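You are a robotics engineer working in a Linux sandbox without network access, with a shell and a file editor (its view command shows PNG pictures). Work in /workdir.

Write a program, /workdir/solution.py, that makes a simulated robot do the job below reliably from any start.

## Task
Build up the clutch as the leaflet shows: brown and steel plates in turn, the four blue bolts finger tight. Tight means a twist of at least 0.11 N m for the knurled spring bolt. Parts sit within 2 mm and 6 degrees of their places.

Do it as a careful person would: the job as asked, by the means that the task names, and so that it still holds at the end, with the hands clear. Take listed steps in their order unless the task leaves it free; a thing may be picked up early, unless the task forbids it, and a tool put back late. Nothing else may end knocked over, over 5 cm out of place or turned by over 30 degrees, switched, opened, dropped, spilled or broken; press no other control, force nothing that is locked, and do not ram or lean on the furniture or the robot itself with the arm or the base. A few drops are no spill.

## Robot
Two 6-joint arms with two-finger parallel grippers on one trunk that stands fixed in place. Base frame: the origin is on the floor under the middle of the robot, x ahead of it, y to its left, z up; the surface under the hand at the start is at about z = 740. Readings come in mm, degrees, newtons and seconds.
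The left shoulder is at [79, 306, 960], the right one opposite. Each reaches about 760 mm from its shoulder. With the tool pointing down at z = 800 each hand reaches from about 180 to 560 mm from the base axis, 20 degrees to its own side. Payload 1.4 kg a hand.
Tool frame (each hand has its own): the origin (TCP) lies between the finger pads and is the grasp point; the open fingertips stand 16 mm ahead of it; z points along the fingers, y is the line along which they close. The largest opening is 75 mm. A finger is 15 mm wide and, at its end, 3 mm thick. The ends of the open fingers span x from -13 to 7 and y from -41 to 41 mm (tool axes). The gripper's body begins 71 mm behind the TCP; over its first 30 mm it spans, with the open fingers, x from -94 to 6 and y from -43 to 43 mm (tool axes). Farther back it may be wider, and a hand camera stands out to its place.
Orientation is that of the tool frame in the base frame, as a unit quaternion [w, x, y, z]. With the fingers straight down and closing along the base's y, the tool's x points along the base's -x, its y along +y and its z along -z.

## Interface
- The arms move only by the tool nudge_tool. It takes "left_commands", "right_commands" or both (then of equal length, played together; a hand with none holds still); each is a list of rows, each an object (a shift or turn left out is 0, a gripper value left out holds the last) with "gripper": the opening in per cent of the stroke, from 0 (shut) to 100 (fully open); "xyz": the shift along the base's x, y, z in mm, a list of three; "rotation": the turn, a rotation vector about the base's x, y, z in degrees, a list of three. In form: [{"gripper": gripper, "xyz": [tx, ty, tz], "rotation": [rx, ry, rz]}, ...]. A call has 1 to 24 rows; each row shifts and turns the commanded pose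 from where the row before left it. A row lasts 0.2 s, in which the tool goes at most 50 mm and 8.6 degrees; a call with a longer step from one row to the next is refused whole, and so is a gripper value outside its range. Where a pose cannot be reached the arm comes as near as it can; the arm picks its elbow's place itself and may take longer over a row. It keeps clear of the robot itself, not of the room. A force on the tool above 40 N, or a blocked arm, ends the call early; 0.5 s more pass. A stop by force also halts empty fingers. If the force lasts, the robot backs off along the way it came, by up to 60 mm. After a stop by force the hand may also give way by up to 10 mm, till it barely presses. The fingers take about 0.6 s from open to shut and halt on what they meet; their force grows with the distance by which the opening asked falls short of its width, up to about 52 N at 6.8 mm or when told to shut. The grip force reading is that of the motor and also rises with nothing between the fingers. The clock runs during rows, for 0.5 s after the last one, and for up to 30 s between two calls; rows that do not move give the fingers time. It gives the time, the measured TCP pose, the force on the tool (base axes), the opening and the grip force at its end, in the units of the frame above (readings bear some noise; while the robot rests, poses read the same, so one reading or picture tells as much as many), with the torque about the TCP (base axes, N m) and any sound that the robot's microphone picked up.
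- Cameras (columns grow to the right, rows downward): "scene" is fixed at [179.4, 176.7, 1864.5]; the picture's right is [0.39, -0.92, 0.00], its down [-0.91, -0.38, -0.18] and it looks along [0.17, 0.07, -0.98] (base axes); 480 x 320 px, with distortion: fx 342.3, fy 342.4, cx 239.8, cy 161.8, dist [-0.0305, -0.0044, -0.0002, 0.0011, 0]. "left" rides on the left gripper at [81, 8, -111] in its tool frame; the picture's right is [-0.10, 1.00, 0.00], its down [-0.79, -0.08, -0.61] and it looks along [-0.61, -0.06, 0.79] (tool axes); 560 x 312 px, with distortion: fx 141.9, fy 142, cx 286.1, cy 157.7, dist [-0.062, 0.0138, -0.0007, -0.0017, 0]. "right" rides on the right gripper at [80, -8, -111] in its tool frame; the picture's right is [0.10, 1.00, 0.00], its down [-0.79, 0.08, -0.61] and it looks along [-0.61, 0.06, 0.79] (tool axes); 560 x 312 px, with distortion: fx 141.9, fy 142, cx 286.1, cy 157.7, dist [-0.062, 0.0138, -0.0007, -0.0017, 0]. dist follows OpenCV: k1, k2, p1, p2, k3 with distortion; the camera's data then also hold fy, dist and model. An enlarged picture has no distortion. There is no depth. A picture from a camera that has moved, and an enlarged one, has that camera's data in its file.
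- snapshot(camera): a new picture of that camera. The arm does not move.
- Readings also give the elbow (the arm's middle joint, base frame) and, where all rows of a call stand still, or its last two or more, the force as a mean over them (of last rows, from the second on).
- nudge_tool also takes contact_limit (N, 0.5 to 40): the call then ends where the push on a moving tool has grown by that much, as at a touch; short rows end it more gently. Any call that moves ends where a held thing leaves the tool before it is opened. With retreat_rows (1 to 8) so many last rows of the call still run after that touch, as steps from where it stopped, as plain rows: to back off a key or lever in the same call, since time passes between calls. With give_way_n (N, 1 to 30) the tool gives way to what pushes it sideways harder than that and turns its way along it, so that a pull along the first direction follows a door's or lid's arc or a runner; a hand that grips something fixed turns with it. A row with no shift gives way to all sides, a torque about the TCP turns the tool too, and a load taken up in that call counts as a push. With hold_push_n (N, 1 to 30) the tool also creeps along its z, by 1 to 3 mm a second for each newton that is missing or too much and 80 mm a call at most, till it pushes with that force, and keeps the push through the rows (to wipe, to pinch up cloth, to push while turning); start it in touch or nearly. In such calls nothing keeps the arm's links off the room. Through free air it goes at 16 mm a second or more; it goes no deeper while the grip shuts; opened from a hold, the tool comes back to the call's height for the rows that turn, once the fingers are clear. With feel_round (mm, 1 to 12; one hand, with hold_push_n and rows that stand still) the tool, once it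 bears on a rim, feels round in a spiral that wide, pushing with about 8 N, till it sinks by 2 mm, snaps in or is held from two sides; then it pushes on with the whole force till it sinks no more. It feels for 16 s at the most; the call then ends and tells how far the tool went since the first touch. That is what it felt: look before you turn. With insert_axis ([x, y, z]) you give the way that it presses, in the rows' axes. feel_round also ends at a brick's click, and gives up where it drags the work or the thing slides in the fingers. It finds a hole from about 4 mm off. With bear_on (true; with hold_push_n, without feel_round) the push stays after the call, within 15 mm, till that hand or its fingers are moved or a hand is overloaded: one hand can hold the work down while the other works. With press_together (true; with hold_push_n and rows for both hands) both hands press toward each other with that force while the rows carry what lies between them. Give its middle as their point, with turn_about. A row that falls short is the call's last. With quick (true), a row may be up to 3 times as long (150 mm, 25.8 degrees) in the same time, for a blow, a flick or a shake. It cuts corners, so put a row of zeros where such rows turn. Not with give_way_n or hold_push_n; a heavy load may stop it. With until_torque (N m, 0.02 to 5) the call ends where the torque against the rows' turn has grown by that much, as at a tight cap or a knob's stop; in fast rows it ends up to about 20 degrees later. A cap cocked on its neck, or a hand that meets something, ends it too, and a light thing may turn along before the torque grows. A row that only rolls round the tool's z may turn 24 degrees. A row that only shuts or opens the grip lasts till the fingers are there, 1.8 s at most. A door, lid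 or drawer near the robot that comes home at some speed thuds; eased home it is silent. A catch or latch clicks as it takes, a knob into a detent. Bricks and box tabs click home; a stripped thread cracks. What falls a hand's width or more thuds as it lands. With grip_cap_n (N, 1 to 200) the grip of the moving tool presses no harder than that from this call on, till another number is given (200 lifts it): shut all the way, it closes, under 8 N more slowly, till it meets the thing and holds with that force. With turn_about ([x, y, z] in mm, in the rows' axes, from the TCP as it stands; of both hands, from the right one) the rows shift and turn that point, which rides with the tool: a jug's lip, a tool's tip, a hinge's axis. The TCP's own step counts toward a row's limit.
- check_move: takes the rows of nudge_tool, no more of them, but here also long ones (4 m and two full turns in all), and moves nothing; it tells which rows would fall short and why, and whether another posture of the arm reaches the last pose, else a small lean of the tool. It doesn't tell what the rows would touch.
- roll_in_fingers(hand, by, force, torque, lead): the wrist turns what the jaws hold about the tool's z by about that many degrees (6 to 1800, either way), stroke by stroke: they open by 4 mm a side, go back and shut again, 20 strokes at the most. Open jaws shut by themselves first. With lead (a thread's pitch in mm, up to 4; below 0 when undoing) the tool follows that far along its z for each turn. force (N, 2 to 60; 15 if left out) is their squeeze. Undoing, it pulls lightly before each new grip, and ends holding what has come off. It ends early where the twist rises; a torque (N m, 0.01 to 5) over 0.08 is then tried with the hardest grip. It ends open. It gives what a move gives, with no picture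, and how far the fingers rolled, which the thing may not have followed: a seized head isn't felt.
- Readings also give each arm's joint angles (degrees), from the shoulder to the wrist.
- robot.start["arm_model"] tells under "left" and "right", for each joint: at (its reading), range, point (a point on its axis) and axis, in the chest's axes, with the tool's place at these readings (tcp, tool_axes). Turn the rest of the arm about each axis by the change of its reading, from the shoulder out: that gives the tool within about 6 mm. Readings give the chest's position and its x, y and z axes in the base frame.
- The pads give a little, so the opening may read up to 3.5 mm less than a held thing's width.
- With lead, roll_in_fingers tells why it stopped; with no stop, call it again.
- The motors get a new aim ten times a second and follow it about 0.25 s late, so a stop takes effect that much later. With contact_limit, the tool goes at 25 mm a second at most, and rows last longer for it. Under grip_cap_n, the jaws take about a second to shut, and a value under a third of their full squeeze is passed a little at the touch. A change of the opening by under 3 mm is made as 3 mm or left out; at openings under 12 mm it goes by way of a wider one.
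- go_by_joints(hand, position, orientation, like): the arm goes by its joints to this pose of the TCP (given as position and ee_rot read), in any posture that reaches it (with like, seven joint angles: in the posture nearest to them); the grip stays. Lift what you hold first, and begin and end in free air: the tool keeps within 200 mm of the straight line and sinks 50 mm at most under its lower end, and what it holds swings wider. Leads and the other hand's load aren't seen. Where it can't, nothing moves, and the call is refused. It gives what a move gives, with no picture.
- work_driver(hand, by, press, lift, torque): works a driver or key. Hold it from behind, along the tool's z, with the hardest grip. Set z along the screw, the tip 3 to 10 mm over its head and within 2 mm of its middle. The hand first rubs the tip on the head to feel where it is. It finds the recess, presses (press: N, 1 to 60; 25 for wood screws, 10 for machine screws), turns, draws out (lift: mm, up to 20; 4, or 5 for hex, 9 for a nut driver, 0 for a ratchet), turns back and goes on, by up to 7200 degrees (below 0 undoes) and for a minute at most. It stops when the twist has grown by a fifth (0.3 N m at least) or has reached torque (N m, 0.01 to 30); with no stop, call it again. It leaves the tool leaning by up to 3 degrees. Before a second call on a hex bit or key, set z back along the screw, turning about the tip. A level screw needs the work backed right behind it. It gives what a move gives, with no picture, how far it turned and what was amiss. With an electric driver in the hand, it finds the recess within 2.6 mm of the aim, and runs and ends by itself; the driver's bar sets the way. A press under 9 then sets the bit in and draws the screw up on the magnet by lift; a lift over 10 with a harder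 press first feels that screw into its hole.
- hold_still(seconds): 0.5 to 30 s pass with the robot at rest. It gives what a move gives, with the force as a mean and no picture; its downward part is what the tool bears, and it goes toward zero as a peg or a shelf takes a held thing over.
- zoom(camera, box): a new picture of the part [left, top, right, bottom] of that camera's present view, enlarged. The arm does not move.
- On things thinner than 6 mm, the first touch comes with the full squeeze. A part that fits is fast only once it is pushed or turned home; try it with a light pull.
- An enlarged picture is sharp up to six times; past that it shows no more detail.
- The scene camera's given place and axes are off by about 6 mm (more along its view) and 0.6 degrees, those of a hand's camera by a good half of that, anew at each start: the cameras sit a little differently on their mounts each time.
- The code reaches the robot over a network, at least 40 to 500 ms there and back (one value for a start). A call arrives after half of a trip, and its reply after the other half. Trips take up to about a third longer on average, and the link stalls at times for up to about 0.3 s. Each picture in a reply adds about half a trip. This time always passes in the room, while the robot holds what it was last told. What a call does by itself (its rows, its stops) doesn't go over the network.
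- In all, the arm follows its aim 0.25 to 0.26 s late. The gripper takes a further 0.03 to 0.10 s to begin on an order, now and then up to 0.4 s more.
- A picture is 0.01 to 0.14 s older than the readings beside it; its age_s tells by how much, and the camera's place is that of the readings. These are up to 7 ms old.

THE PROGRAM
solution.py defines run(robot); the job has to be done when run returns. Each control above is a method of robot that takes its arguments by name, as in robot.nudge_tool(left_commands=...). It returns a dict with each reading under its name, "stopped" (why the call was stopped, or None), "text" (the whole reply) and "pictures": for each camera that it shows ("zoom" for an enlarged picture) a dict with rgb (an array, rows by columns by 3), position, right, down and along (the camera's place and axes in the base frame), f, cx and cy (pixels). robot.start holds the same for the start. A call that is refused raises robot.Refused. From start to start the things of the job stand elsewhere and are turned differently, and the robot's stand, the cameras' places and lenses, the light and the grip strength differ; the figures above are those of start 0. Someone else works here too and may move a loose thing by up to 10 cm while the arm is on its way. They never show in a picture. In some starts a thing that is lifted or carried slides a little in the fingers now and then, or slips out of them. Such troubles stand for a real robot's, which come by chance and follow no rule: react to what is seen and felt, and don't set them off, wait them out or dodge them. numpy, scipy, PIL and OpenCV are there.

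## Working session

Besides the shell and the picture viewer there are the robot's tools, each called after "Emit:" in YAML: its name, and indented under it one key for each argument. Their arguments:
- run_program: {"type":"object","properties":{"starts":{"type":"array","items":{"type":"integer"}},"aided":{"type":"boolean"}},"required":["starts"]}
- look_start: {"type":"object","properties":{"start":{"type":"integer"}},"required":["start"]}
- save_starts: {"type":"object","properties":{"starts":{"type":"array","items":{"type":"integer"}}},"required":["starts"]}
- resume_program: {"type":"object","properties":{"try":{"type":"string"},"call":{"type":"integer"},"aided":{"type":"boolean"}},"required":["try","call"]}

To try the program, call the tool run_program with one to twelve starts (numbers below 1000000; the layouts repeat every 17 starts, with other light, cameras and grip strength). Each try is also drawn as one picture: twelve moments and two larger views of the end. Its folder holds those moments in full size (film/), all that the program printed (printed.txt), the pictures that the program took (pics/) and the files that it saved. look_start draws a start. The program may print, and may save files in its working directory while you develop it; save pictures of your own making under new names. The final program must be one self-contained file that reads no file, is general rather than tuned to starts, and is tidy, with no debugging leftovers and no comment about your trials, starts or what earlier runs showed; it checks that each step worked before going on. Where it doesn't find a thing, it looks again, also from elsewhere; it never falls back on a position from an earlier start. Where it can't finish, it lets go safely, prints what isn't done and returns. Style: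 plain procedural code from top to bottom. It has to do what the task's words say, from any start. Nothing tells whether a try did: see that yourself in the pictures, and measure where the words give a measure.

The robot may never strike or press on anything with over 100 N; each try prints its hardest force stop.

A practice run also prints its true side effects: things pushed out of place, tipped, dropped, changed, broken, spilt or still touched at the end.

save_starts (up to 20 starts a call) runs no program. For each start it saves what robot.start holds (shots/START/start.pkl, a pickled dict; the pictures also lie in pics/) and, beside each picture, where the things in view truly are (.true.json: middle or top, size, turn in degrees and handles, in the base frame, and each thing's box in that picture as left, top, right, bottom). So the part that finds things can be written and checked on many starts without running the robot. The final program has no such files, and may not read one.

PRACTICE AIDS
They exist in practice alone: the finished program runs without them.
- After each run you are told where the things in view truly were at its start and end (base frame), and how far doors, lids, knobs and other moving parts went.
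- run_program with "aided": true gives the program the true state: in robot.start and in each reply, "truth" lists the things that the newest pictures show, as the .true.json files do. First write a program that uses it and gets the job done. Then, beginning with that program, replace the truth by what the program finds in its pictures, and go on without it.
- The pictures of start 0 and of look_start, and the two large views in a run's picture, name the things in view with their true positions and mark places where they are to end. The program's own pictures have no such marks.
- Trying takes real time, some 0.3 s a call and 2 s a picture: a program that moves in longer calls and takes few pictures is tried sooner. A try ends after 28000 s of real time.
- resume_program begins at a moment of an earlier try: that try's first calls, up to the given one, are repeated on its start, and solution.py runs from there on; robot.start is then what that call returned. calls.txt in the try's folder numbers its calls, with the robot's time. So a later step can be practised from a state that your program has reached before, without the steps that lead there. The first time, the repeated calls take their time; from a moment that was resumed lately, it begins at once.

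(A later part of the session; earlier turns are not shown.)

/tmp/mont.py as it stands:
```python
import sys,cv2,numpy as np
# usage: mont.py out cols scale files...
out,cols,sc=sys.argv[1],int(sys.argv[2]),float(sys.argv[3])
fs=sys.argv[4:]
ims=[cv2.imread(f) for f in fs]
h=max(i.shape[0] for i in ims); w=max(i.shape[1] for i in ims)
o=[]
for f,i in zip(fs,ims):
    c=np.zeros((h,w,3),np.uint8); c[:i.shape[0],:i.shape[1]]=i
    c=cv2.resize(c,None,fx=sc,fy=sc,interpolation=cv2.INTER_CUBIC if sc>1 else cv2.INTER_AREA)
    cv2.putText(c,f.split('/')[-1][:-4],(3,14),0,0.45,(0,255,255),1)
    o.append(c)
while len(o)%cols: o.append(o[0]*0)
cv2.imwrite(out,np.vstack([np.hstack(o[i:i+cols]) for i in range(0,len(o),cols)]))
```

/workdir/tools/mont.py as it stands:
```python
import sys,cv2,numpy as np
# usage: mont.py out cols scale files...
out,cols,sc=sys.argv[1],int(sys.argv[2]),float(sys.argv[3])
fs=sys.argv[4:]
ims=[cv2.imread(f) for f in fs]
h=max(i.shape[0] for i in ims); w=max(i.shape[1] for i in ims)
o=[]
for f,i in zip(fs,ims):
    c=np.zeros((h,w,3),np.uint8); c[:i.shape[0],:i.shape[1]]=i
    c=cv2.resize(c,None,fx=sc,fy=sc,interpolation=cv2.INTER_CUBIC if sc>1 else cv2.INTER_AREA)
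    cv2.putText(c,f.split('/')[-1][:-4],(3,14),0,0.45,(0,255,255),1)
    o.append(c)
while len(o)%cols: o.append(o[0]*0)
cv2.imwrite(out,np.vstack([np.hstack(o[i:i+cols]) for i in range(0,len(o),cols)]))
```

Emit:
run_program:
  starts: [0,1,2,4,6,16]
  aided: true

```text
start 0: the program ran to its end; ended at 171 s after 130 calls; force stops 0; side effects: none; picture: runs/020_start0/film.png
truly, at the start (base frame, mm): clutch basket on its stand middle [499.0, 291.0, 773.0], turned -92.0 degrees; brown friction plate middle [469.0, 674.0, 752.0], turned -68.0 degrees; steel drive plate middle [477.0, 47.0, 752.0], turned -90.0 degrees; brown friction plate middle [468.0, 520.0, 752.0], turned -68.0 degrees; steel drive plate middle [323.0, 47.0, 752.0], turned -90.0 degrees; brown friction plate middle [315.0, 675.0, 752.0], turned -68.0 degrees; steel drive plate middle [323.0, -107.0, 752.0], turned -90.0 degrees; brown friction plate middle [314.0, 521.0, 752.0], turned -68.0 degrees; clutch push rod middle [271.0, 372.0, 762.0], turned -97.0 degrees; clutch pusher middle [264.0, 321.0, 754.0], turned -97.0 degrees; needle thrust bearing middle [258.0, 269.0, 752.0], turned -97.0 degrees; thrust washer middle [251.0, 217.0, 752.0], turned -97.0 degrees; red pressure plate middle [477.0, -107.0, 761.0], turned -90.0 degrees; clutch spring middle [358.0, 361.0, 759.0], turned -97.0 degrees; clutch spring middle [352.0, 310.0, 759.0], turned -97.0 degrees; clutch spring middle [345.0, 258.0, 759.0], turned -97.0 degrees
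truly, at the end (base frame, mm): clutch basket on its stand middle [499.0, 291.0, 773.0], turned -92.0 degrees; brown friction plate middle [469.0, 674.0, 752.0], turned -68.0 degrees; steel drive plate middle [477.0, 47.0, 752.0], turned -90.0 degrees; brown friction plate middle [468.0, 520.0, 752.0], turned -68.0 degrees; steel drive plate middle [323.0, 47.0, 752.0], turned -90.0 degrees; brown friction plate middle [315.0, 675.0, 752.0], turned -68.0 degrees; steel drive plate middle [323.0, -107.0, 752.0], turned -90.0 degrees; brown friction plate middle [314.0, 521.0, 752.0], turned -68.0 degrees; clutch pusher middle [499.0, 292.0, 787.0], turned -148.0 degrees; needle thrust bearing middle [499.0, 292.0, 787.0], turned -40.0 degrees; thrust washer middle [499.0, 292.0, 789.0], turned -36.0 degrees; red pressure plate middle [477.0, -107.0, 761.0], turned -90.0 degrees; clutch spring middle [346.0, 258.0, 759.0], turned -98.0 degrees; knurled spring bolt middle [302.0, 264.0, 757.0], turned -98.0 degrees; knurled spring bolt middle [295.0, 212.0, 757.0], turned -98.0 degrees; clutch spring tray middle [306.0, 289.0, 749.0], turned -98.0 degrees

start 1: the program crashed; ended at 117 s after 81 calls; force stops 0; side effects: cl tray c is still touched; picture: runs/020_start1/film.png
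truly, at the start (base frame, mm): clutch basket on its stand middle [501.0, 162.0, 773.0], turned -91.0 degrees; brown friction plate middle [491.0, 566.0, 752.0], turned -70.0 degrees; steel drive plate middle [477.0, -53.0, 752.0], turned -90.0 degrees; brown friction plate middle [485.0, 412.0, 752.0], turned -70.0 degrees; steel drive plate middle [323.0, -53.0, 752.0], turned -90.0 degrees; brown friction plate middle [337.0, 572.0, 752.0], turned -70.0 degrees; steel drive plate middle [323.0, -207.0, 752.0], turned -90.0 degrees; brown friction plate middle [331.0, 418.0, 752.0], turned -70.0 degrees; clutch push rod middle [256.0, 269.0, 762.0], turned -90.0 degrees; clutch pusher middle [256.0, 217.0, 754.0], turned -90.0 degrees; needle thrust bearing middle [256.0, 165.0, 752.0], turned -90.0 degrees; thrust washer middle [256.0, 113.0, 752.0], turned -90.0 degrees; red pressure plate middle [455.0, -188.0, 761.0], turned 89.0 degrees; clutch spring middle [344.0, 269.0, 759.0], turned -90.0 degrees; clutch spring middle [344.0, 217.0, 759.0], turned -90.0 degrees; clutch spring middle [344.0, 181.0, 759.0], turned 113.0 degrees
truly, at the end (base frame, mm): clutch basket on its stand middle [501.0, 162.0, 773.0], turned -91.0 degrees; brown friction plate middle [491.0, 566.0, 752.0], turned -70.0 degrees; steel drive plate middle [477.0, -53.0, 752.0], turned -90.0 degrees; brown friction plate middle [485.0, 412.0, 752.0], turned -70.0 degrees; steel drive plate middle [323.0, -53.0, 752.0], turned -90.0 degrees; brown friction plate middle [337.0, 572.0, 752.0], turned -70.0 degrees; steel drive plate middle [323.0, -207.0, 752.0], turned -90.0 degrees; brown friction plate middle [331.0, 418.0, 752.0], turned -70.0 degrees; clutch pusher middle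 [501.0, 163.0, 787.0], turned -38.0 degrees; needle thrust bearing middle [256.0, 164.0, 751.0], turned -90.0 degrees; thrust washer middle [256.0, 112.0, 750.0], turned -90.0 degrees; red pressure plate middle [455.0, -188.0, 761.0], turned 89.0 degrees; clutch spring middle [344.0, 269.0, 759.0], turned -90.0 degrees; clutch spring middle [344.0, 217.0, 759.0], turned -90.0 degrees; clutch spring middle [344.0, 113.0, 759.0], turned -90.0 degrees; knurled spring bolt middle [299.0, 269.0, 755.0], turned -90.0 degrees
Traceback (most recent call last):
  File "solution.py", line 995, in run
    insert(bot, hand, plan, (0, 0), top, 3)
    ~~~~~~^^^^^^^^^^^^^^^^^^^^^^^^^^^^^^^^^
  File "solution.py", line 945, in insert
    held = bot['held'][hand]; part = held['part']
                                     ~~~~^^^^^^^^
TypeError: 'NoneType' object is not subscriptable

start 2: the program ran to its end; ended at 168 s after 112 calls; force stops 0; side effects: none; picture: runs/020_start2/film.png
truly, at the start (base frame, mm): clutch basket on its stand middle [590.0, 79.0, 773.0], turned -92.0 degrees; brown friction plate middle [584.0, 459.0, 752.0], turned -62.0 degrees; steel drive plate middle [577.0, -153.0, 752.0], turned -90.0 degrees; brown friction plate middle [598.0, 306.0, 752.0], turned -62.0 degrees; steel drive plate middle [423.0, -153.0, 752.0], turned -90.0 degrees; brown friction plate middle [430.0, 445.0, 752.0], turned -62.0 degrees; steel drive plate middle [423.0, -307.0, 752.0], turned -90.0 degrees; brown friction plate middle [444.0, 292.0, 752.0], turned -62.0 degrees; clutch push rod middle [359.0, 143.0, 762.0], turned -93.0 degrees; clutch pusher middle [357.0, 91.0, 754.0], turned -93.0 degrees; needle thrust bearing middle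 [354.0, 39.0, 752.0], turned -93.0 degrees; thrust washer middle [352.0, -13.0, 752.0], turned -93.0 degrees; red pressure plate middle [577.0, -307.0, 761.0], turned -90.0 degrees; clutch spring middle [456.0, 158.0, 759.0], turned 66.0 degrees; clutch spring middle [458.0, 73.0, 759.0], turned 35.0 degrees; clutch spring middle [442.0, 35.0, 759.0], turned -93.0 degrees
truly, at the end (base frame, mm): clutch basket on its stand middle [590.0, 79.0, 773.0], turned -92.0 degrees; brown friction plate middle [584.0, 459.0, 752.0], turned -62.0 degrees; steel drive plate middle [577.0, -153.0, 752.0], turned -90.0 degrees; brown friction plate middle [598.0, 306.0, 752.0], turned -62.0 degrees; steel drive plate middle [423.0, -153.0, 752.0], turned -90.0 degrees; brown friction plate middle [430.0, 445.0, 752.0], turned -62.0 degrees; steel drive plate middle [423.0, -307.0, 752.0], turned -90.0 degrees; brown friction plate middle [444.0, 292.0, 752.0], turned -62.0 degrees; clutch pusher middle [591.0, 79.0, 787.0], turned -80.0 degrees; needle thrust bearing middle [591.0, 78.0, 787.0], turned -75.0 degrees; thrust washer middle [590.0, 79.0, 789.0], turned -70.0 degrees; red pressure plate middle [577.0, -307.0, 761.0], turned -90.0 degrees; clutch spring middle [458.0, 73.0, 759.0], turned 35.0 degrees; clutch spring middle [442.0, 35.0, 759.0], turned -93.0 degrees; clutch spring middle [454.0, -2.0, 759.0], turned 75.0 degrees; knurled spring bolt middle [404.0, 141.0, 757.0], turned -93.0 degrees

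start 4: the program ran to its end; ended at 253 s after 176 calls; force stops 0; side effects: none; picture: runs/020_start4/film.png
truly, at the start (base frame, mm): clutch basket on its stand middle [669.0, 135.0, 773.0], turned 176.0 degrees; brown friction plate middle [625.0, 501.0, 752.0], turned -64.0 degrees; steel drive plate middle [616.0, -105.0, 752.0], turned -91.0 degrees; brown friction plate middle [634.0, 348.0, 752.0], turned -64.0 degrees; steel drive plate middle [462.0, -102.0, 752.0], turned -91.0 degrees; brown friction plate middle [471.0, 493.0, 752.0], turned -64.0 degrees; steel drive plate middle [459.0, -256.0, 752.0], turned -91.0 degrees; brown friction plate middle [480.0, 339.0, 752.0], turned -64.0 degrees; clutch pusher middle [404.0, 150.0, 754.0], turned -92.0 degrees; needle thrust bearing middle [403.0, 98.0, 752.0], turned -92.0 degrees; thrust washer middle [401.0, 46.0, 752.0], turned -92.0 degrees; red pressure plate middle [644.0, -257.0, 761.0], turned -114.0 degrees; clutch spring middle [624.0, 16.0, 755.0], turned -146.0 degrees; clutch spring middle [497.0, 198.0, 759.0], turned 24.0 degrees; clutch spring middle [540.0, 28.0, 755.0], turned 0.0 degrees; clutch spring middle [552.0, 116.0, 755.0], turned 41.0 degrees
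truly, at the end (base frame, mm): clutch basket on its stand middle [669.0, 135.0, 773.0], turned 176.0 degrees; brown friction plate middle [625.0, 501.0, 752.0], turned -64.0 degrees; steel drive plate middle [616.0, -105.0, 752.0], turned -91.0 degrees; brown friction plate middle [634.0, 348.0, 752.0], turned -64.0 degrees; steel drive plate middle [462.0, -102.0, 752.0], turned -91.0 degrees; brown friction plate middle [471.0, 493.0, 752.0], turned -64.0 degrees; steel drive plate middle [459.0, -256.0, 752.0], turned -91.0 degrees; brown friction plate middle [480.0, 339.0, 752.0], turned -64.0 degrees; clutch pusher middle [669.0, 135.0, 787.0], turned -81.0 degrees; needle thrust bearing middle [669.0, 135.0, 787.0], turned -93.0 degrees; thrust washer middle [653.0, 139.0, 782.0], turned -109.0 degrees; red pressure plate middle [644.0, -257.0, 761.0], turned -114.0 degrees; clutch spring middle [624.0, 16.0, 755.0], turned -146.0 degrees; clutch spring middle [498.0, 197.0, 759.0], turned 24.0 degrees; clutch spring middle [540.0, 28.0, 755.0], turned 0.0 degrees; clutch spring middle [552.0, 116.0, 755.0], turned 41.0 degrees

start 6: the program crashed; ended at 51 s after 33 calls; force stops 0; side effects: none; picture: runs/020_start6/film.png
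truly, at the start (base frame, mm): clutch basket on its stand middle [536.0, 234.0, 773.0], turned -83.0 degrees; brown friction plate middle [520.0, 589.0, 752.0], turned -69.0 degrees; steel drive plate middle [527.0, -3.0, 752.0], turned -90.0 degrees; brown friction plate middle [515.0, 435.0, 752.0], turned -69.0 degrees; steel drive plate middle [373.0, -3.0, 752.0], turned -90.0 degrees; brown friction plate middle [366.0, 594.0, 752.0], turned -69.0 degrees; steel drive plate middle [373.0, -157.0, 752.0], turned -90.0 degrees; brown friction plate middle [361.0, 440.0, 752.0], turned -69.0 degrees; clutch push rod middle [314.0, 298.0, 762.0], turned -90.0 degrees; clutch pusher middle [314.0, 246.0, 754.0], turned -90.0 degrees; needle thrust bearing middle [314.0, 194.0, 752.0], turned -90.0 degrees; thrust washer middle [314.0, 142.0, 752.0], turned -90.0 degrees; red pressure plate middle [527.0, -157.0, 761.0], turned -90.0 degrees; clutch spring middle [402.0, 298.0, 759.0], turned -90.0 degrees; clutch spring middle [402.0, 246.0, 759.0], turned -90.0 degrees; clutch spring middle [416.0, 213.0, 759.0], turned -100.0 degrees
truly, at the end (base frame, mm): clutch basket on its stand middle [536.0, 234.0, 773.0], turned -83.0 degrees; brown friction plate middle [520.0, 589.0, 752.0], turned -69.0 degrees; steel drive plate middle [527.0, -3.0, 752.0], turned -90.0 degrees; brown friction plate middle [515.0, 435.0, 752.0], turned -69.0 degrees; steel drive plate middle [373.0, -3.0, 752.0], turned -90.0 degrees; brown friction plate middle [366.0, 594.0, 752.0], turned -69.0 degrees; steel drive plate middle [373.0, -157.0, 752.0], turned -90.0 degrees; brown friction plate middle [361.0, 440.0, 752.0], turned -69.0 degrees; clutch push rod middle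 [536.0, 234.0, 764.0], turned -96.0 degrees; clutch pusher middle [323.0, 276.0, 754.0], turned -79.0 degrees; needle thrust bearing middle [315.0, 194.0, 752.0], turned -90.0 degrees; thrust washer middle [314.0, 142.0, 752.0], turned -90.0 degrees; red pressure plate middle [527.0, -157.0, 761.0], turned -90.0 degrees; clutch spring middle [403.0, 298.0, 759.0], turned -90.0 degrees; clutch spring middle [403.0, 246.0, 759.0], turned -90.0 degrees; clutch spring middle [417.0, 213.0, 759.0], turned -101.0 degrees
Traceback (most recent call last):
  File "solution.py", line 991, in run
    insert(bot, hand, plan, (0, 0), top, 2.5, feel=x in (501, 590, 639))
    ~~~~~~^^^^^^^^^^^^^^^^^^^^^^^^^^^^^^^^^^^^^^^^^^^^^^^^^^^^^^^^^^^^^^
  File "solution.py", line 945, in insert
    held = bot['held'][hand]; part = held['part']
                                     ~~~~^^^^^^^^
TypeError: 'NoneType' object is not subscriptable

start 16: the program crashed; ended at 215 s after 138 calls; force stops 0; side effects: cl washer is still touched; picture: runs/020_start16/film.png
truly, at the start (base frame, mm): clutch basket on its stand middle [639.0, 27.0, 773.0], turned -86.0 degrees; brown friction plate middle [662.0, 422.0, 752.0], turned -68.0 degrees; steel drive plate middle [627.0, -203.0, 752.0], turned -90.0 degrees; brown friction plate middle [659.0, 268.0, 752.0], turned -68.0 degrees; steel drive plate middle [473.0, -203.0, 752.0], turned -90.0 degrees; brown friction plate middle [508.0, 425.0, 752.0], turned -68.0 degrees; steel drive plate middle [473.0, -357.0, 752.0], turned -90.0 degrees; brown friction plate middle [505.0, 271.0, 752.0], turned -68.0 degrees; clutch pusher middle [423.0, 45.0, 754.0], turned -92.0 degrees; needle thrust bearing middle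 [421.0, -7.0, 752.0], turned -92.0 degrees; thrust washer middle [420.0, -59.0, 752.0], turned -92.0 degrees; red pressure plate middle [627.0, -357.0, 761.0], turned -90.0 degrees; clutch spring middle [512.0, 94.0, 759.0], turned -92.0 degrees; clutch spring middle [675.0, -88.0, 755.0], turned -126.0 degrees; clutch spring middle [521.0, 2.0, 759.0], turned 32.0 degrees; clutch spring middle [508.0, -62.0, 759.0], turned -92.0 degrees
truly, at the end (base frame, mm): clutch basket on its stand middle [639.0, 27.0, 773.0], turned -86.0 degrees; brown friction plate middle [662.0, 422.0, 752.0], turned -68.0 degrees; steel drive plate middle [627.0, -203.0, 752.0], turned -90.0 degrees; brown friction plate middle [659.0, 268.0, 752.0], turned -68.0 degrees; steel drive plate middle [473.0, -203.0, 752.0], turned -90.0 degrees; brown friction plate middle [508.0, 425.0, 752.0], turned -68.0 degrees; steel drive plate middle [473.0, -357.0, 752.0], turned -90.0 degrees; brown friction plate middle [505.0, 271.0, 752.0], turned -68.0 degrees; clutch push rod middle [639.0, 27.0, 764.0], turned -86.0 degrees; clutch pusher middle [642.0, 9.0, 783.0], turned -96.0 degrees; needle thrust bearing middle [631.0, 34.0, 778.0], turned -82.0 degrees; thrust washer middle [639.0, 29.0, 806.0], turned -72.0 degrees; red pressure plate middle [627.0, -357.0, 761.0], turned -90.0 degrees; clutch spring middle [513.0, 94.0, 759.0], turned -92.0 degrees; clutch spring middle [675.0, -88.0, 755.0], turned -126.0 degrees; clutch spring middle [521.0, 1.0, 759.0], turned 32.0 degrees
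Traceback (most recent call last):
  File "solution.py", line 995, in run
    insert(bot, hand, plan, (0, 0), top, 3)
    ~~~~~~^^^^^^^^^^^^^^^^^^^^^^^^^^^^^^^^^
  File "solution.py", line 966, in insert
    come_down(bot, hand, seen, -3, 6.0, pressed)
    ~~~~~~~~~^^^^^^^^^^^^^^^^^^^^^^^^^^^^^^^^^^^
  File "solution.py", line 777, in come_down
    here, up = bot["pose"][hand], seen["up"]
                                  ~~~~^^^^^^
TypeError: 'NoneType' object is not subscriptable
```

```bash
cd /workdir; cat > tools/lg.sh <<'E'
#!/bin/bash
# compact log: lg.sh folder [from] [to]
sed -e 's/, /,/g' -e 's/^\[ *\([0-9]*\) c\([0-9]*\)\]/\2/' -e 's/  */ /g' $1/log.txt | sed -n "${2:-1},${3:-\$}p" | cut -c1-${4:-170}
E
chmod +x tools/lg.sh; tools/lg.sh runs/020_start0 | grep -v ' part \| basket '
```

```text
1 mount 0.79 [4.31,-3.5,-3.11,0.13,-0.06,-0.05]
4 found rod 0.76 [-5.72,-10.97,0.31,-0.97,3.54,0.0]
4 plan 8.0 49.95 -50.0 28.18 [1.21,46.46,78.46,47.09,89.89,-0.79]
6 steer 0.0 aside [-3.7,0.46,0.23] above 25.65 turn 0.59
8 steer 0.0 aside [-2.51,1.39,0.23] above 1.4 turn 0.98
10 steer 0.0 aside [-1.04,2.08,0.16] above -0.13 turn 0.81
12 steer 0.0 aside [-1.72,0.03,0.07] above 3.84 turn 0.82
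14 steer 0.0 aside [0.81,0.51,-0.0] above -1.15 turn 1.29
14 at grasp [-0.01,-0.54,1.15,1.2,-0.34,-0.35]
15 grip 6.7 51.9
16 gripped 0.53 [-0.55,-0.25,0.4,-0.89,0.87,-0.01] 6.7
18 in hand 0.68 [0.44,-0.42,0.65,-1.14,-1.05,-0.0] 6.7
22 steer 5.0 aside [-4.54,1.0,0.31] above 12.32 turn 2.96
24 steer 5.0 aside [-1.58,0.71,0.11] above 5.43 turn 0.5
26 steer 5.0 aside [0.3,-0.88,-0.01] above 4.76 turn 0.3
28 insert 0 aside [-2.18,0.28,0.15] above -1.21 turn 0.29 [2.0,1.0,4.9]
30 deeper aside [-2.15,0.27,0.15] above -1.27 turn 0.24 [0.5,1.0,8.0]
32 insert 1 aside [-1.53,-0.39,0.11] above -1.35 turn 0.86 [5.0,0.9,8.7]
34 deeper aside [-1.44,-0.43,0.11] above -1.32 turn 0.55 [2.6,1.0,11.6]
36 insert 2 aside [1.14,0.35,-0.08] above -3.22 turn 0.4 [-2.0,0.5,0.7]
38 deeper aside [3.0,-0.0,-0.21] above -5.47 turn 3.07 [-0.8,0.4,1.0]
43 TRUE rod [(0.0,1.0,[746.0,782.0],0,-159.0)]
43 KEEP rod
45 found pusher 0.79 [-4.33,-5.15,-1.78,-1.13,4.37,0.0]
45 plan 8.0 49.92 -50.0 33.94 [1.21,46.29,77.91,47.8,89.89,-0.78]
47 steer 0.0 aside [-1.33,1.99,0.19] above 16.93 turn 0.73
49 steer 0.0 aside [-1.14,0.67,0.12] above 0.35 turn 0.7
49 at grasp [1.11,0.38,-0.36,-0.27,0.64,-0.1]
50 grip 10.4 51.4
51 gripped 0.56 [0.09,-0.02,0.96,-0.72,-0.62,-0.0] 10.4
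53 in hand 0.53 [0.08,-0.01,0.99,-0.97,-0.65,-0.0] 10.4
57 steer 5.0 aside [-3.19,0.0,0.23] above 12.22 turn 0.78
59 steer 5.0 aside [-1.56,-0.73,0.11] above 3.84 turn 0.72
61 steer 5.0 aside [0.43,0.83,-0.04] above 6.61 turn 0.65
63 insert 0 aside [-0.47,-0.21,0.03] above -3.3 turn 1.07 [-0.4,1.2,0.9]
68 TRUE pusher [(1.0,0.0,[777.0,798.0],0,-149.0)]
68 KEEP pusher
70 found bearing 1.0 [-3.79,4.52,-3.19,0.12,4.98,-0.0]
70 plan 8.0 -54.9 55.0 36.8 [1.21,46.11,77.5,48.38,89.89,-0.78]
72 steer 0.0 aside [-1.01,-2.88,0.27] above 10.49 turn 0.24
74 steer 0.0 aside [-2.79,-1.51,0.23] above 1.92 turn 0.5
76 steer 0.0 aside [1.29,0.57,-0.09] above -0.13 turn 0.25
76 at grasp [-1.22,0.73,0.12,-0.12,-0.03,0.22]
77 grip 24.4 51.8
78 gripped 0.82 [0.32,-0.01,1.13,2.02,-2.44,0.0] 24.4
80 in hand 0.81 [0.33,-0.01,1.13,1.96,-2.34,-0.0] 24.4
84 steer 5.0 aside [-1.4,-0.5,0.1] above 12.57 turn 0.72
86 steer 5.0 aside [-1.58,0.02,0.11] above 4.05 turn 0.99
88 steer 5.0 aside [-0.34,-0.27,0.03] above 4.87 turn 0.82
90 insert 0 aside [-0.23,0.43,0.01] above -2.16 turn 0.92 [0.2,-0.4,2.3]
92 deeper aside [-1.2,0.34,0.08] above -3.85 turn 0.84 [-3.7,-0.3,4.5]
97 TRUE bearing [(1.0,0.0,[786.0,789.0],0,-40.0)]
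97 KEEP bearing
99 found washer 0.99 [-2.56,10.4,-2.57,0.93,4.09,-0.0]
99 plan 8.0 -59.92 60.0 32.1 [1.21,46.12,77.48,48.39,89.89,-0.78]
101 steer 0.0 aside [-4.41,0.96,0.15] above 10.52 turn 1.25
103 steer 0.0 aside [-2.0,-1.44,0.2] above 1.96 turn 0.62
105 steer 0.0 aside [1.05,0.27,-0.07] above -1.32 turn 0.45
105 at grasp [-0.75,0.79,1.32,-0.38,0.25,-0.0]
106 grip 24.4 52.2
107 gripped 0.72 [0.32,-0.04,1.01,1.2,-1.76,0.0] 24.4
109 in hand 0.69 [0.34,-0.03,1.07,1.57,-1.34,0.0] 24.4
113 steer 5.0 aside [-1.84,-0.81,0.13] above 12.8 turn 0.5
115 steer 5.0 aside [-1.43,-0.11,0.1] above 5.06 turn 0.68
117 insert 0 aside [0.36,-0.34,-0.02] above -1.02 turn 0.53 [2.1,0.5,6.8]
119 deeper aside [1.51,-0.45,-0.11] above -1.29 turn 0.62 [4.6,0.4,10.6]
121 insert 1 aside [-1.51,0.42,0.1] above -0.93 turn 0.62 [3.4,0.5,8.7]
123 deeper aside [-1.34,0.4,0.1] above -1.15 turn 0.9 [3.5,-0.3,12.2]
125 insert 2 aside [-0.8,-0.46,0.06] above -3.09 turn 0.44 [-1.0,0.5,1.7]
130 TRUE washer [(0.0,1.0,[788.0,790.0],0,-36.0)]
130 KEEP washer
```

```bash
cd /workdir; for s in 1 6; do echo == $s; tools/lg.sh runs/020_start$s | grep -v ' basket \|steer 5\|KEEP\|grip \|gripped' | tail -32; done
```

```text
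== 1
35 TRUE rod [(0.0,1.0,[746.0,782.0],0,-33.0)]
37 found pusher 0.92 [-2.2,-15.95,2.51,-3.89,-2.73,-0.0]
37 plan 8.0 -64.97 50.0 42.84 [17.32,51.82,67.79,52.4,90.18,1.31]
39 part 0.84 4.59
39 steer 0.0 aside [2.0,2.65,0.18] above 16.18 turn 0.9
41 part 0.84 4.45
41 steer 0.0 aside [2.61,1.08,0.21] above 0.65 turn 0.98
43 part 0.79 4.48
43 steer 0.0 aside [0.71,0.26,0.06] above -0.97 turn 0.89
43 at grasp [-0.63,0.56,0.98,0.16,0.39,0.78]
47 in hand 0.62 [0.12,0.03,0.83,0.13,-0.05,0.0] 10.1
55 insert 0 aside [-0.27,0.16,-0.03] above -1.73 turn 0.63 [-1.4,0.6,2.0]
57 deeper aside [-0.44,0.32,-0.05] above -4.31 turn 0.91 [-0.5,0.3,4.2]
62 TRUE pusher [(0.0,1.0,[777.0,798.0],0,-38.0)]
64 found bearing 1.0 [-5.63,-17.43,4.78,-5.1,-1.4,0.0]
64 plan 12.0 -70.02 55.0 38.5 [17.36,47.26,75.34,45.4,90.28,1.33]
66 part 0.9 5.79
66 steer 0.0 aside [1.34,1.24,0.13] above 10.25 turn 0.81
68 part 0.85 6.09
68 steer 0.0 aside [1.19,0.57,0.12] above 2.13 turn 0.9
70 part 0.84 5.99
70 steer 0.0 aside [-2.53,-0.47,-0.26] above 2.29 turn 1.66
72 part 0.86 6.21
72 steer 0.0 aside [0.9,1.82,0.08] above -3.19 turn 1.03
74 part 0.84 6.07
74 steer 0.0 aside [-0.85,-0.85,-0.09] above 2.82 turn 0.36
76 part 0.89 6.18
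76 steer 0.0 aside [1.9,1.23,0.2] above -2.21 turn 1.01
78 part 0.83 6.12
78 steer 0.0 aside [-1.72,-1.13,-0.18] above 3.06 turn 0.49
80 part 0.85 6.04
80 steer 0.0 aside [0.75,0.68,0.07] above -3.37 turn 1.02
== 6
1 mount 0.9 [-1.19,-2.7,-1.08,-0.01,0.04,0.16]
4 found rod 0.97 [-5.06,0.85,-2.29,0.64,2.39,-0.0]
4 plan 12.0 -0.01 -15.0 21.56 [7.9,52.16,67.9,47.95,89.98,-0.1]
6 part 0.97 2.41
6 steer 0.0 aside [-1.84,-0.35,0.07] above 23.91 turn 0.37
8 part 0.97 2.7
8 steer 0.0 aside [-2.26,-0.11,0.1] above 1.03 turn 0.12
10 part 0.95 2.8
10 steer 0.0 aside [-0.67,0.29,0.04] above 0.37 turn 0.33
10 at grasp [0.56,-0.35,-0.37,-0.16,0.28,0.01]
14 in hand 0.85 [0.45,0.11,0.51,0.27,-0.6,-0.0] 6.6
22 insert 0 aside [-1.65,1.02,0.06] above -0.03 turn 0.77 [-1.8,0.6,7.2]
24 deeper aside [-2.66,0.77,0.1] above -6.83 turn 4.25 [-0.1,0.3,2.8]
29 TRUE rod [(0.0,0.0,[746.0,782.0],0,-96.0)]
31 found pusher 0.36 [16.73,9.25,11.03,2.12,0.5,0.0]
31 plan 16.0 -10.01 -5.0 18.39 [7.89,47.7,75.49,40.81,89.97,-0.1]
33 part 0.32 1.87
```

```bash
cd /workdir; for s in 2 4 16; do echo == $s; tools/lg.sh runs/020_start$s 1 400 330| grep -v ' part \| basket \|steer \|KEEP\|grip \|gripped\|found' ; done
```

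```text
== 2
1 mount 0.98 [-2.38,-0.58,2.18,-0.15,-0.06,-0.01]
4 plan 36.0 -30.0 10.0 38.31 [22.72,52.2,73.63,18.17,90.42,0.58]
10 at grasp [0.11,0.52,0.18,-0.04,-0.2,-0.15]
14 in hand 0.84 [-0.11,0.03,0.08,0.19,0.19,-0.0] 6.5
22 insert 0 aside [-4.04,0.16,-0.11] above 0.47 turn 8.43 [-0.7,0.0,2.5]
24 deeper aside [-1.51,0.12,-0.04] above -0.77 turn 3.61 [-1.0,0.7,2.3]
25 ['t: 51.1',"left joints allow a turn about the tool's z of: [120.0,-120.0]",'the left tool went since the first touch: [1.5,-1.3,-2.7]']
26 felt aside [0.54,0.94,0.01] above -11.91 turn 4.05 [10.2,-3.2,2.9]
31 TRUE rod [(0.0,1.0,[746.0,782.0],0,-90.0)]
33 plan 36.0 -35.0 15.0 38.18 [22.72,51.98,73.18,18.83,90.42,0.58]
39 at grasp [-0.68,0.27,0.16,-0.3,-0.74,0.06]
43 in hand 0.7 [-0.08,-0.16,0.58,-0.65,0.21,0.0] 10.1
53 insert 0 aside [-0.26,-0.29,-0.01] above 0.54 turn 0.49 [-1.5,1.0,7.7]
55 deeper aside [-0.18,0.09,-0.0] above 0.24 turn 0.88 [-2.3,0.6,13.2]
56 ['t: 103.3',"left joints allow a turn about the tool's z of: [120.0,-120.0]",'the left tool went since the first touch: [-4.5,0.3,-4.7]']
57 felt aside [-2.22,-0.56,-0.05] above -4.01 turn 5.96 [2.0,0.0,10.0]
59 SHORT by 16.19 []
62 TRUE pusher [(1.0,0.0,[777.0,798.0],0,-80.0)]
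64 plan 36.0 -40.0 20.0 39.61 [22.72,51.87,72.68,19.46,90.42,0.58]
70 at grasp [-0.89,-0.27,1.31,0.24,0.15,0.0]
74 in hand 0.37 [-0.07,-0.1,1.02,0.91,0.31,-0.0] 24.1
84 insert 0 aside [0.51,-1.12,0.01] above -3.02 turn 0.46 [-0.8,-0.3,1.5]
89 TRUE bearing [(0.0,-1.0,[786.0,789.0],0,-75.0)]
91 plan 36.0 -45.01 25.0 39.45 [22.72,51.89,72.64,19.48,90.42,0.58]
95 at grasp [-0.06,-0.02,-0.85,0.09,-0.27,0.14]
99 in hand 0.75 [0.0,-0.09,0.37,2.51,-0.27,-0.01] 24.5
107 insert 0 aside [-0.51,0.37,-0.01] above -3.08 turn 0.38 [-3.0,2.1,0.7]
112 TRUE washer [(0.0,0.0,[788.0,790.0],0,-70.0)]
== 4
1 mount 0.99 [0.32,1.34,0.35,-0.01,0.0,0.04]
4 plan 44.0 -14.98 95.0 79.13 [15.35,60.5,61.9,13.61,90.94,0.97]
10 at grasp [0.29,0.41,0.92,-0.41,-0.31,0.58]
14 in hand 0.85 [0.53,0.07,0.05,0.21,-0.95,-0.01] 6.8
26 insert 0 aside [0.59,0.57,-0.02] above -0.21 turn 0.94 [-0.8,1.3,6.1]
28 deeper aside [-1.09,0.41,0.01] above -0.86 turn 1.72 [-1.3,0.7,10.1]
30 insert 1 aside [0.96,-0.1,-0.01] above -0.63 turn 3.79 [0.4,0.0,7.0]
32 deeper aside [1.31,0.04,-0.02] above -0.71 turn 4.81 [-5.6,2.9,6.9]
34 insert 2 aside [0.73,1.45,-0.05] above 0.31 turn 2.29 [-0.1,-0.7,7.1]
36 deeper aside [6.29,1.32,-0.15] above 0.4 turn 0.49 [-1.1,0.7,4.5]
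38 insert 3 aside [-3.83,0.16,0.06] above 0.13 turn 3.64 [-1.0,0.6,2.7]
40 deeper aside [-6.28,0.12,0.11] above -3.63 turn 11.52 [-0.1,0.2,2.7]
42 deeper aside [-1.53,-0.21,0.03] above -5.46 turn 1.9 [1.7,0.1,2.6]
47 TRUE rod [(0.0,0.0,[746.0,782.0],0,-91.0)]
49 plan 44.0 -24.99 105.0 82.04 [15.35,60.21,61.62,14.17,90.94,0.97]
55 at grasp [-0.42,0.18,0.15,0.08,0.7,0.21]
59 in hand 0.53 [0.51,-0.13,-0.02,-1.32,-1.56,-0.01] 10.0
75 insert 0 aside [0.36,0.13,-0.01] above -1.91 turn 1.1 [0.4,-1.0,1.3]
77 deeper aside [0.95,-0.01,-0.02] above -4.34 turn 1.06 [0.4,-0.2,1.6]
82 TRUE pusher [(0.0,0.0,[777.0,798.0],0,-80.0)]
84 plan 44.0 -29.98 110.0 82.22 [15.35,59.96,61.4,14.65,90.94,0.97]
90 at grasp [1.03,0.02,0.28,0.0,1.18,-0.24]
94 in hand 0.77 [0.06,0.03,1.24,-2.74,2.14,0.0] 24.2
102 insert 0 aside [1.22,0.67,-0.04] above -1.16 turn 0.79 [0.5,0.6,3.2]
104 deeper aside [2.24,0.98,-0.06] above -1.89 turn 1.35 [1.0,0.4,3.1]
106 insert 1 aside [0.33,0.89,-0.03] above -0.36 turn 0.52 [-3.1,2.0,1.8]
108 deeper aside [2.76,0.66,-0.07] above -0.49 turn 0.45 [-2.7,0.7,3.6]
110 insert 2 aside [-4.31,1.36,0.03] above -0.18 turn 0.82 [-0.2,0.7,3.0]
112 deeper aside [-0.05,0.66,-0.02] above 0.05 turn 0.61 [-0.3,0.0,4.1]
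114 insert 3 aside [-1.71,-0.09,0.03] above 1.02 turn 0.47 [-2.6,0.2,2.6]
116 insert 4 aside [-1.43,0.04,0.02] above 0.68 turn 0.48 [-0.4,1.5,2.7]
118 deeper aside [0.55,0.52,-0.02] above -0.8 turn 0.58 [-0.8,1.2,3.8]
120 insert 5 aside [-0.42,-1.51,0.05] above 1.36 turn 0.38 [-0.2,0.9,2.6]
122 insert 6 aside [-2.02,0.86,0.01] above 0.29 turn 0.61 [0.1,1.2,3.4]
124 deeper aside [1.08,0.9,-0.04] above -0.6 turn 0.77 [-5.9,1.7,2.7]
129 TRUE bearing [(0.0,1.0,[784.0,806.0],33,-92.0)]
131 plan 44.0 -34.99 115.0 82.17 [15.35,59.96,61.39,14.66,90.94,0.97]
135 at grasp [1.62,-0.42,-0.48,1.14,-0.52,0.16]
139 in hand 0.79 [0.03,-0.02,1.5,-4.64,3.78,-0.01] 24.0
147 insert 0 aside [1.31,0.77,-0.04] above -0.77 turn 1.44 [-0.3,0.4,3.0]
149 deeper aside [4.21,-0.27,-0.06] above -1.04 turn 2.12 [-2.5,1.2,4.0]
151 insert 1 aside [-2.24,1.18,0.01] above -0.39 turn 0.85 [-3.3,1.6,3.7]
153 deeper aside [0.98,0.85,-0.04] above -0.31 turn 4.4 [-0.7,0.5,4.7]
155 insert 2 aside [-2.77,3.21,-0.03] above 0.13 turn 0.75 [-7.7,2.7,3.8]
157 deeper aside [-0.73,2.97,-0.06] above -0.22 turn 3.22 [-1.1,1.0,4.2]
159 insert 3 aside [-0.0,-4.08,0.09] above 1.76 turn 1.73 [0.3,0.5,2.2]
161 insert 4 aside [-1.47,-0.02,0.02] above 0.88 turn 0.56 [-1.2,0.8,3.0]
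163 deeper aside [0.66,1.17,-0.04] above -1.0 turn 4.03 [0.6,0.1,4.5]
165 insert 5 aside [-1.56,3.91,-0.08] above -0.43 turn 1.82 [-2.1,1.4,2.4]
167 deeper aside [-0.11,3.27,-0.08] above 1.09 turn 5.23 [-1.0,-1.1,3.2]
169 insert 6 aside [-2.18,-0.06,0.04] above -0.27 turn 6.84 [-0.4,-0.1,2.6]
171 deeper aside [-0.12,-0.19,0.01] above -0.31 turn 7.24 [-0.2,1.0,3.5]
176 TRUE washer [(-16.0,4.0,[765.0,799.0],71,-109.0)]
== 16
1 mount 0.98 [-0.95,-0.06,-6.81,-0.03,-0.06,-0.0]
4 plan 44.0 -29.98 0.0 101.89 [25.12,63.16,56.67,16.18,89.39,-0.63]
8 at grasp [-0.08,-0.08,-0.49,-0.52,0.18,-0.33]
12 in hand 0.88 [0.52,0.09,-0.08,0.28,-0.99,-0.01] 6.8
20 insert 0 aside [3.72,1.87,-0.14] above 0.27 turn 1.41 [-0.1,1.7,2.7]
22 deeper aside [7.16,1.26,-0.15] above 0.28 turn 2.01 [2.6,0.0,5.5]
23 ['t: 45.7',"left joints allow a turn about the tool's z of: [120.0,-110.0]",'the left tool went since the first touch: [1.6,0.3,-0.3]']
24 felt aside [10.49,1.88,-0.24] above 0.41 turn 5.15 [6.8,-2.0,3.1]
26 insert 1 aside [-4.86,1.42,0.01] above 0.25 turn 1.02 [-1.5,1.5,9.8]
28 deeper aside [-3.38,1.11,0.0] above 0.23 turn 0.67 [-3.2,2.4,10.0]
29 STOP left stopped in row 3 (left hand): it sank and bears again,or is held from two sides; the commanded pose is now the measured one [-1.8,1.2,0.1]
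29 ['t: 56.6',"left joints allow a turn about the tool's z of: [120.0,-120.0]",'the left tool went since the first touch: [2.9,-2.1,-14.2]','stopped in row 3 (left hand): it sank and bears again,or is held from two sides; the commanded pose is now the measured one']
30 felt aside [-0.58,-0.04,0.01] above -14.19 turn 1.95 [-1.8,1.2,0.1]
35 TRUE rod [(0.0,1.0,[746.0,782.0],0,-85.0)]
37 plan 44.0 -34.98 5.0 102.65 [25.12,62.89,56.37,16.75,89.39,-0.63]
47 at grasp [0.42,0.16,0.5,-0.76,-0.18,0.19]
51 in hand 0.74 [0.06,0.15,-0.0,0.26,-0.1,0.0] 10.0
63 insert 0 aside [2.14,-2.96,0.12] above 0.9 turn 0.61 [-1.0,0.8,3.5]
65 deeper aside [5.81,-3.01,0.07] above 0.67 turn 1.4 [-7.5,3.4,5.0]
66 ['t: 116.1',"left joints allow a turn about the tool's z of: [120.0,-110.0]",'the left tool went since the first touch: [-2.1,-0.3,-0.3]']
67 felt aside [5.53,-3.4,0.1] above 0.82 turn 4.57 [5.6,-0.1,4.5]
69 insert 1 aside [-3.16,-5.64,0.34] above 0.94 turn 1.4 [-2.4,2.1,9.9]
71 deeper aside [-0.1,-6.03,0.31] above 0.72 turn 1.0 [-0.7,1.1,11.8]
72 STOP left stopped in row 3 (left hand): it sank and bears again,or is held from two sides; the commanded pose is now the measured one [-4.6,1.7,2.2]
72 ['t: 137.4',"left joints allow a turn about the tool's z of: [120.0,-110.0]",'the left tool went since the first touch: [-2.4,-3.7,-5.8]','stopped in row 3 (left hand): it sank and bears again,or is held from two sides; the commanded pose is now the measured one']
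73 felt aside [0.38,-11.38,0.57] above -4.83 turn 3.46 [-4.6,1.7,2.2]
78 TRUE pusher [(3.0,-18.0,[765.0,801.0],41,-96.0)]
80 plan 44.0 -39.99 10.0 104.95 [25.12,62.41,55.9,17.7,89.39,-0.63]
86 at grasp [-0.87,-0.99,0.4,-0.34,-0.02,-0.1]
90 in hand 0.68 [-0.1,-0.1,1.0,3.59,-2.53,0.0] 24.2
100 insert 0 aside [-0.37,-0.74,0.04] above -0.77 turn 5.82 [-0.1,0.7,2.0]
102 deeper aside [-0.35,-0.82,0.04] above -3.77 turn 6.37 [0.3,0.7,1.6]
107 TRUE bearing [(-8.0,7.0,[767.0,789.0],34,-82.0)]
109 plan 44.0 -45.01 15.0 105.11 [25.12,62.42,55.89,17.7,89.39,-0.63]
115 at grasp [1.37,-0.4,1.47,1.06,-0.0,0.09]
119 in hand 0.34 [-0.05,0.06,-0.67,3.88,4.06,-0.06] 24.2
```

```bash
cd /workdir; ls runs/020_start2/v*.jpg | wc -l; cat > tools/vn.py <<'E'
# vn.py folder call... -> picture numbers of zoom calls
import sys
f=sys.argv[1]; n=0; m={}
for l in open(f+'/calls.txt'):
    w=l.split()
    if w[-1]=='zoom': n+=1; m[int(w[0])]=n
print(' '.join('%s/v%04d.jpg'%(f,m[int(c)]) for c in sys.argv[2:]))
E
python3 tools/mont.py /tmp/m.jpg 3 0.7 $(python3 tools/vn.py runs/020_start2 20 22 24 51 53 57) $(python3 tools/vn.py runs/020_start4 100 104 112)
```

```text
49
```

View /tmp/m.jpg

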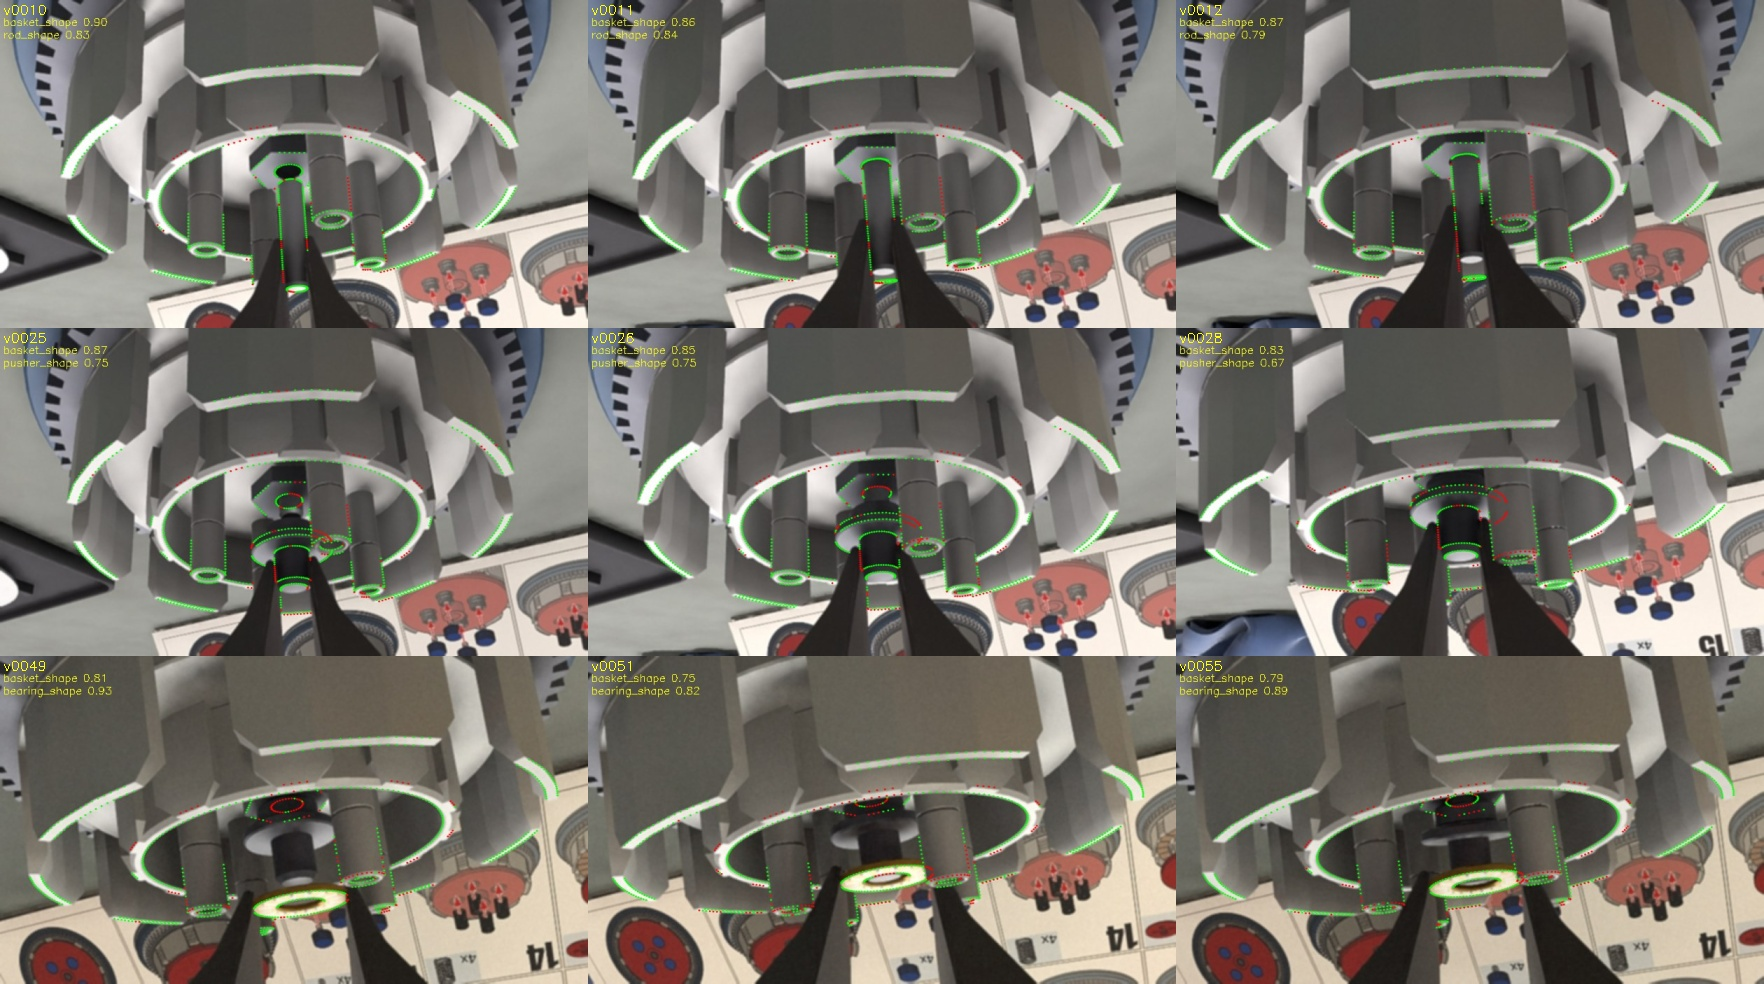

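```bash
cd /workdir; for s in 2 4 16; do echo == $s; tools/lg.sh runs/020_start$s | grep 'steer \|found' | sed -e 's/steer //; s/aside //; s/above //; s/ turn.*//; s/,[-0-9.]*\]/]/' | cut -d' ' -f2- | cut -c1-28 | tr '\n' '|' | sed 's/found/\n/g'; echo; done
```

```text
== 2

 rod 1.0 [0.83,-5.42,3.|0.0 [1.27,-0.43] 22.93|0.0 [2.43,0.14] 0.3|0.0 [0.24,-0.46] -0.19|5.0 [1.73,0.74] 12.79|5.0 [0.8,0.27] 3.63|
 pusher 0.84 [0.56,-7.1|0.0 [2.09,-0.65] 15.99|0.0 [2.3,0.02] -0.18|0.0 [0.91,0.22] -0.22|5.0 [2.35,0.55] 12.36|5.0 [0.47,2.15] 7.09|5.0 [-0.26,-0.17] 4.18|
 bearing 1.0 [-1.38,-7.|0.0 [2.06,-0.02] 10.98|0.0 [0.18,0.57] 1.71|0.0 [0.5,0.78] -1.28|5.0 [1.06,0.27] 15.3|5.0 [1.55,2.68] 4.14|5.0 [-1.35,-0.18] 4.52|
 washer 1.0 [-1.37,-7.5|0.0 [1.66,0.16] 10.53|0.0 [0.03,0.06] 0.84|5.0 [0.76,1.89] 11.68|5.0 [0.41,-0.39] 5.73|
== 4

 rod 0.99 [-0.69,-3.43,|0.0 [0.18,0.36] 23.68|0.0 [0.18,-2.61] 0.98|0.0 [-0.02,-0.64] -0.96|5.0 [0.6,-0.73] 12.1|5.0 [-2.87,-0.73] 2.49|5.0 [0.61,-0.21] 7.55|5.0 [-0.2,-0.44] 4.51|
 pusher 0.86 [-0.11,-2.|0.0 [1.3,-0.67] 16.21|0.0 [-4.05,-1.11] 1.44|0.0 [0.27,-0.07] -0.09|5.0 [-1.39,-1.48] 12.34|5.0 [-0.55,1.45] 3.46|5.0 [0.23,1.31] 5.97|5.0 [-0.02,-0.54] 5.75|5.0 [0.37,-3.03] 5.3|5.0 [-0.62,0.11] 4.15|
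 bearing 0.95 [0.71,-2.|0.0 [-0.6,1.54] 9.63|0.0 [-0.96,0.07] 1.96|0.0 [-0.93,-0.55] -0.22|5.0 [0.38,-0.95] 12.66|5.0 [-0.59,-0.15] 4.42|
 washer 0.9 [0.05,-2.33|0.0 [-0.17,0.34] 11.48|0.0 [-1.58,-0.52] 0.5|5.0 [-0.25,-1.11] 14.58|5.0 [-0.54,-0.61] 4.41|
== 16

 rod 1.0 [-4.95,-4.17,-|0.0 [-1.52,0.94] 23.56|0.0 [0.08,-0.1] 0.48|5.0 [-0.2,1.59] 17.96|5.0 [-0.86,0.62] 4.12|
 pusher 0.99 [-5.81,-1.|0.0 [-1.08,0.44] 15.58|0.0 [0.5,-1.83] 1.16|0.0 [-0.15,-0.1] -1.72|0.0 [1.05,-0.56] 1.47|0.0 [-0.1,-0.52] -0.54|5.0 [-0.51,-1.66] 12.11|5.0 [-2.17,-1.13] 2.28|5.0 [0.87,4.11] 8.72|5.0 [1.03,-0.35] 5.74|
 bearing 0.96 [-3.18,-2|0.0 [-1.28,1.79] 12.22|0.0 [-3.84,-0.5] 0.3|0.0 [0.04,1.31] -0.41|5.0 [0.73,-0.77] 11.68|5.0 [-0.12,-2.39] 6.67|5.0 [-0.6,-0.1] 3.54|
 washer 0.9 [-5.09,-2.5|0.0 [-0.95,1.8] 12.26|0.0 [-2.59,0.07] 0.82|0.0 [-1.27,-0.67] -1.41|5.0 [-1.33,-1.04] 12.48|5.0 [1.07,0.5] 9.34|5.0 [0.7,-1.77] 3.84|5.0 [0.69,1.77] 6.33|5.0 [0.23,1.33] 5.45|5.0 [0.46,1.1] 5.7|5.0 [-0.65,-3.67] 4.42|5.0 [-1.19,3.45] 5.79|
```

```bash
cd /workdir; python3 tools/mont.py /tmp/m.jpg 3 0.7 $(python3 tools/vn.py runs/020_start4 90 92 94  55 57 59) $(python3 tools/vn.py runs/020_start6 31 33) runs/020_start6/v0014.jpg
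```

```text
[ WARN:0@0.094] global loadsave.cpp:275 findDecoder imread_('runs/020_start6/v0014.jpg'): can't open/read file: check file path/integrity
Traceback (most recent call last):
  File "/workdir/tools/mont.py", line 6, in <module>
    h=max(i.shape[0] for i in ims); w=max(i.shape[1] for i in ims)
  File "/workdir/tools/mont.py", line 6, in <genexpr>
    h=max(i.shape[0] for i in ims); w=max(i.shape[1] for i in ims)
          ^^^^^^^
AttributeError: 'NoneType' object has no attribute 'shape'
```

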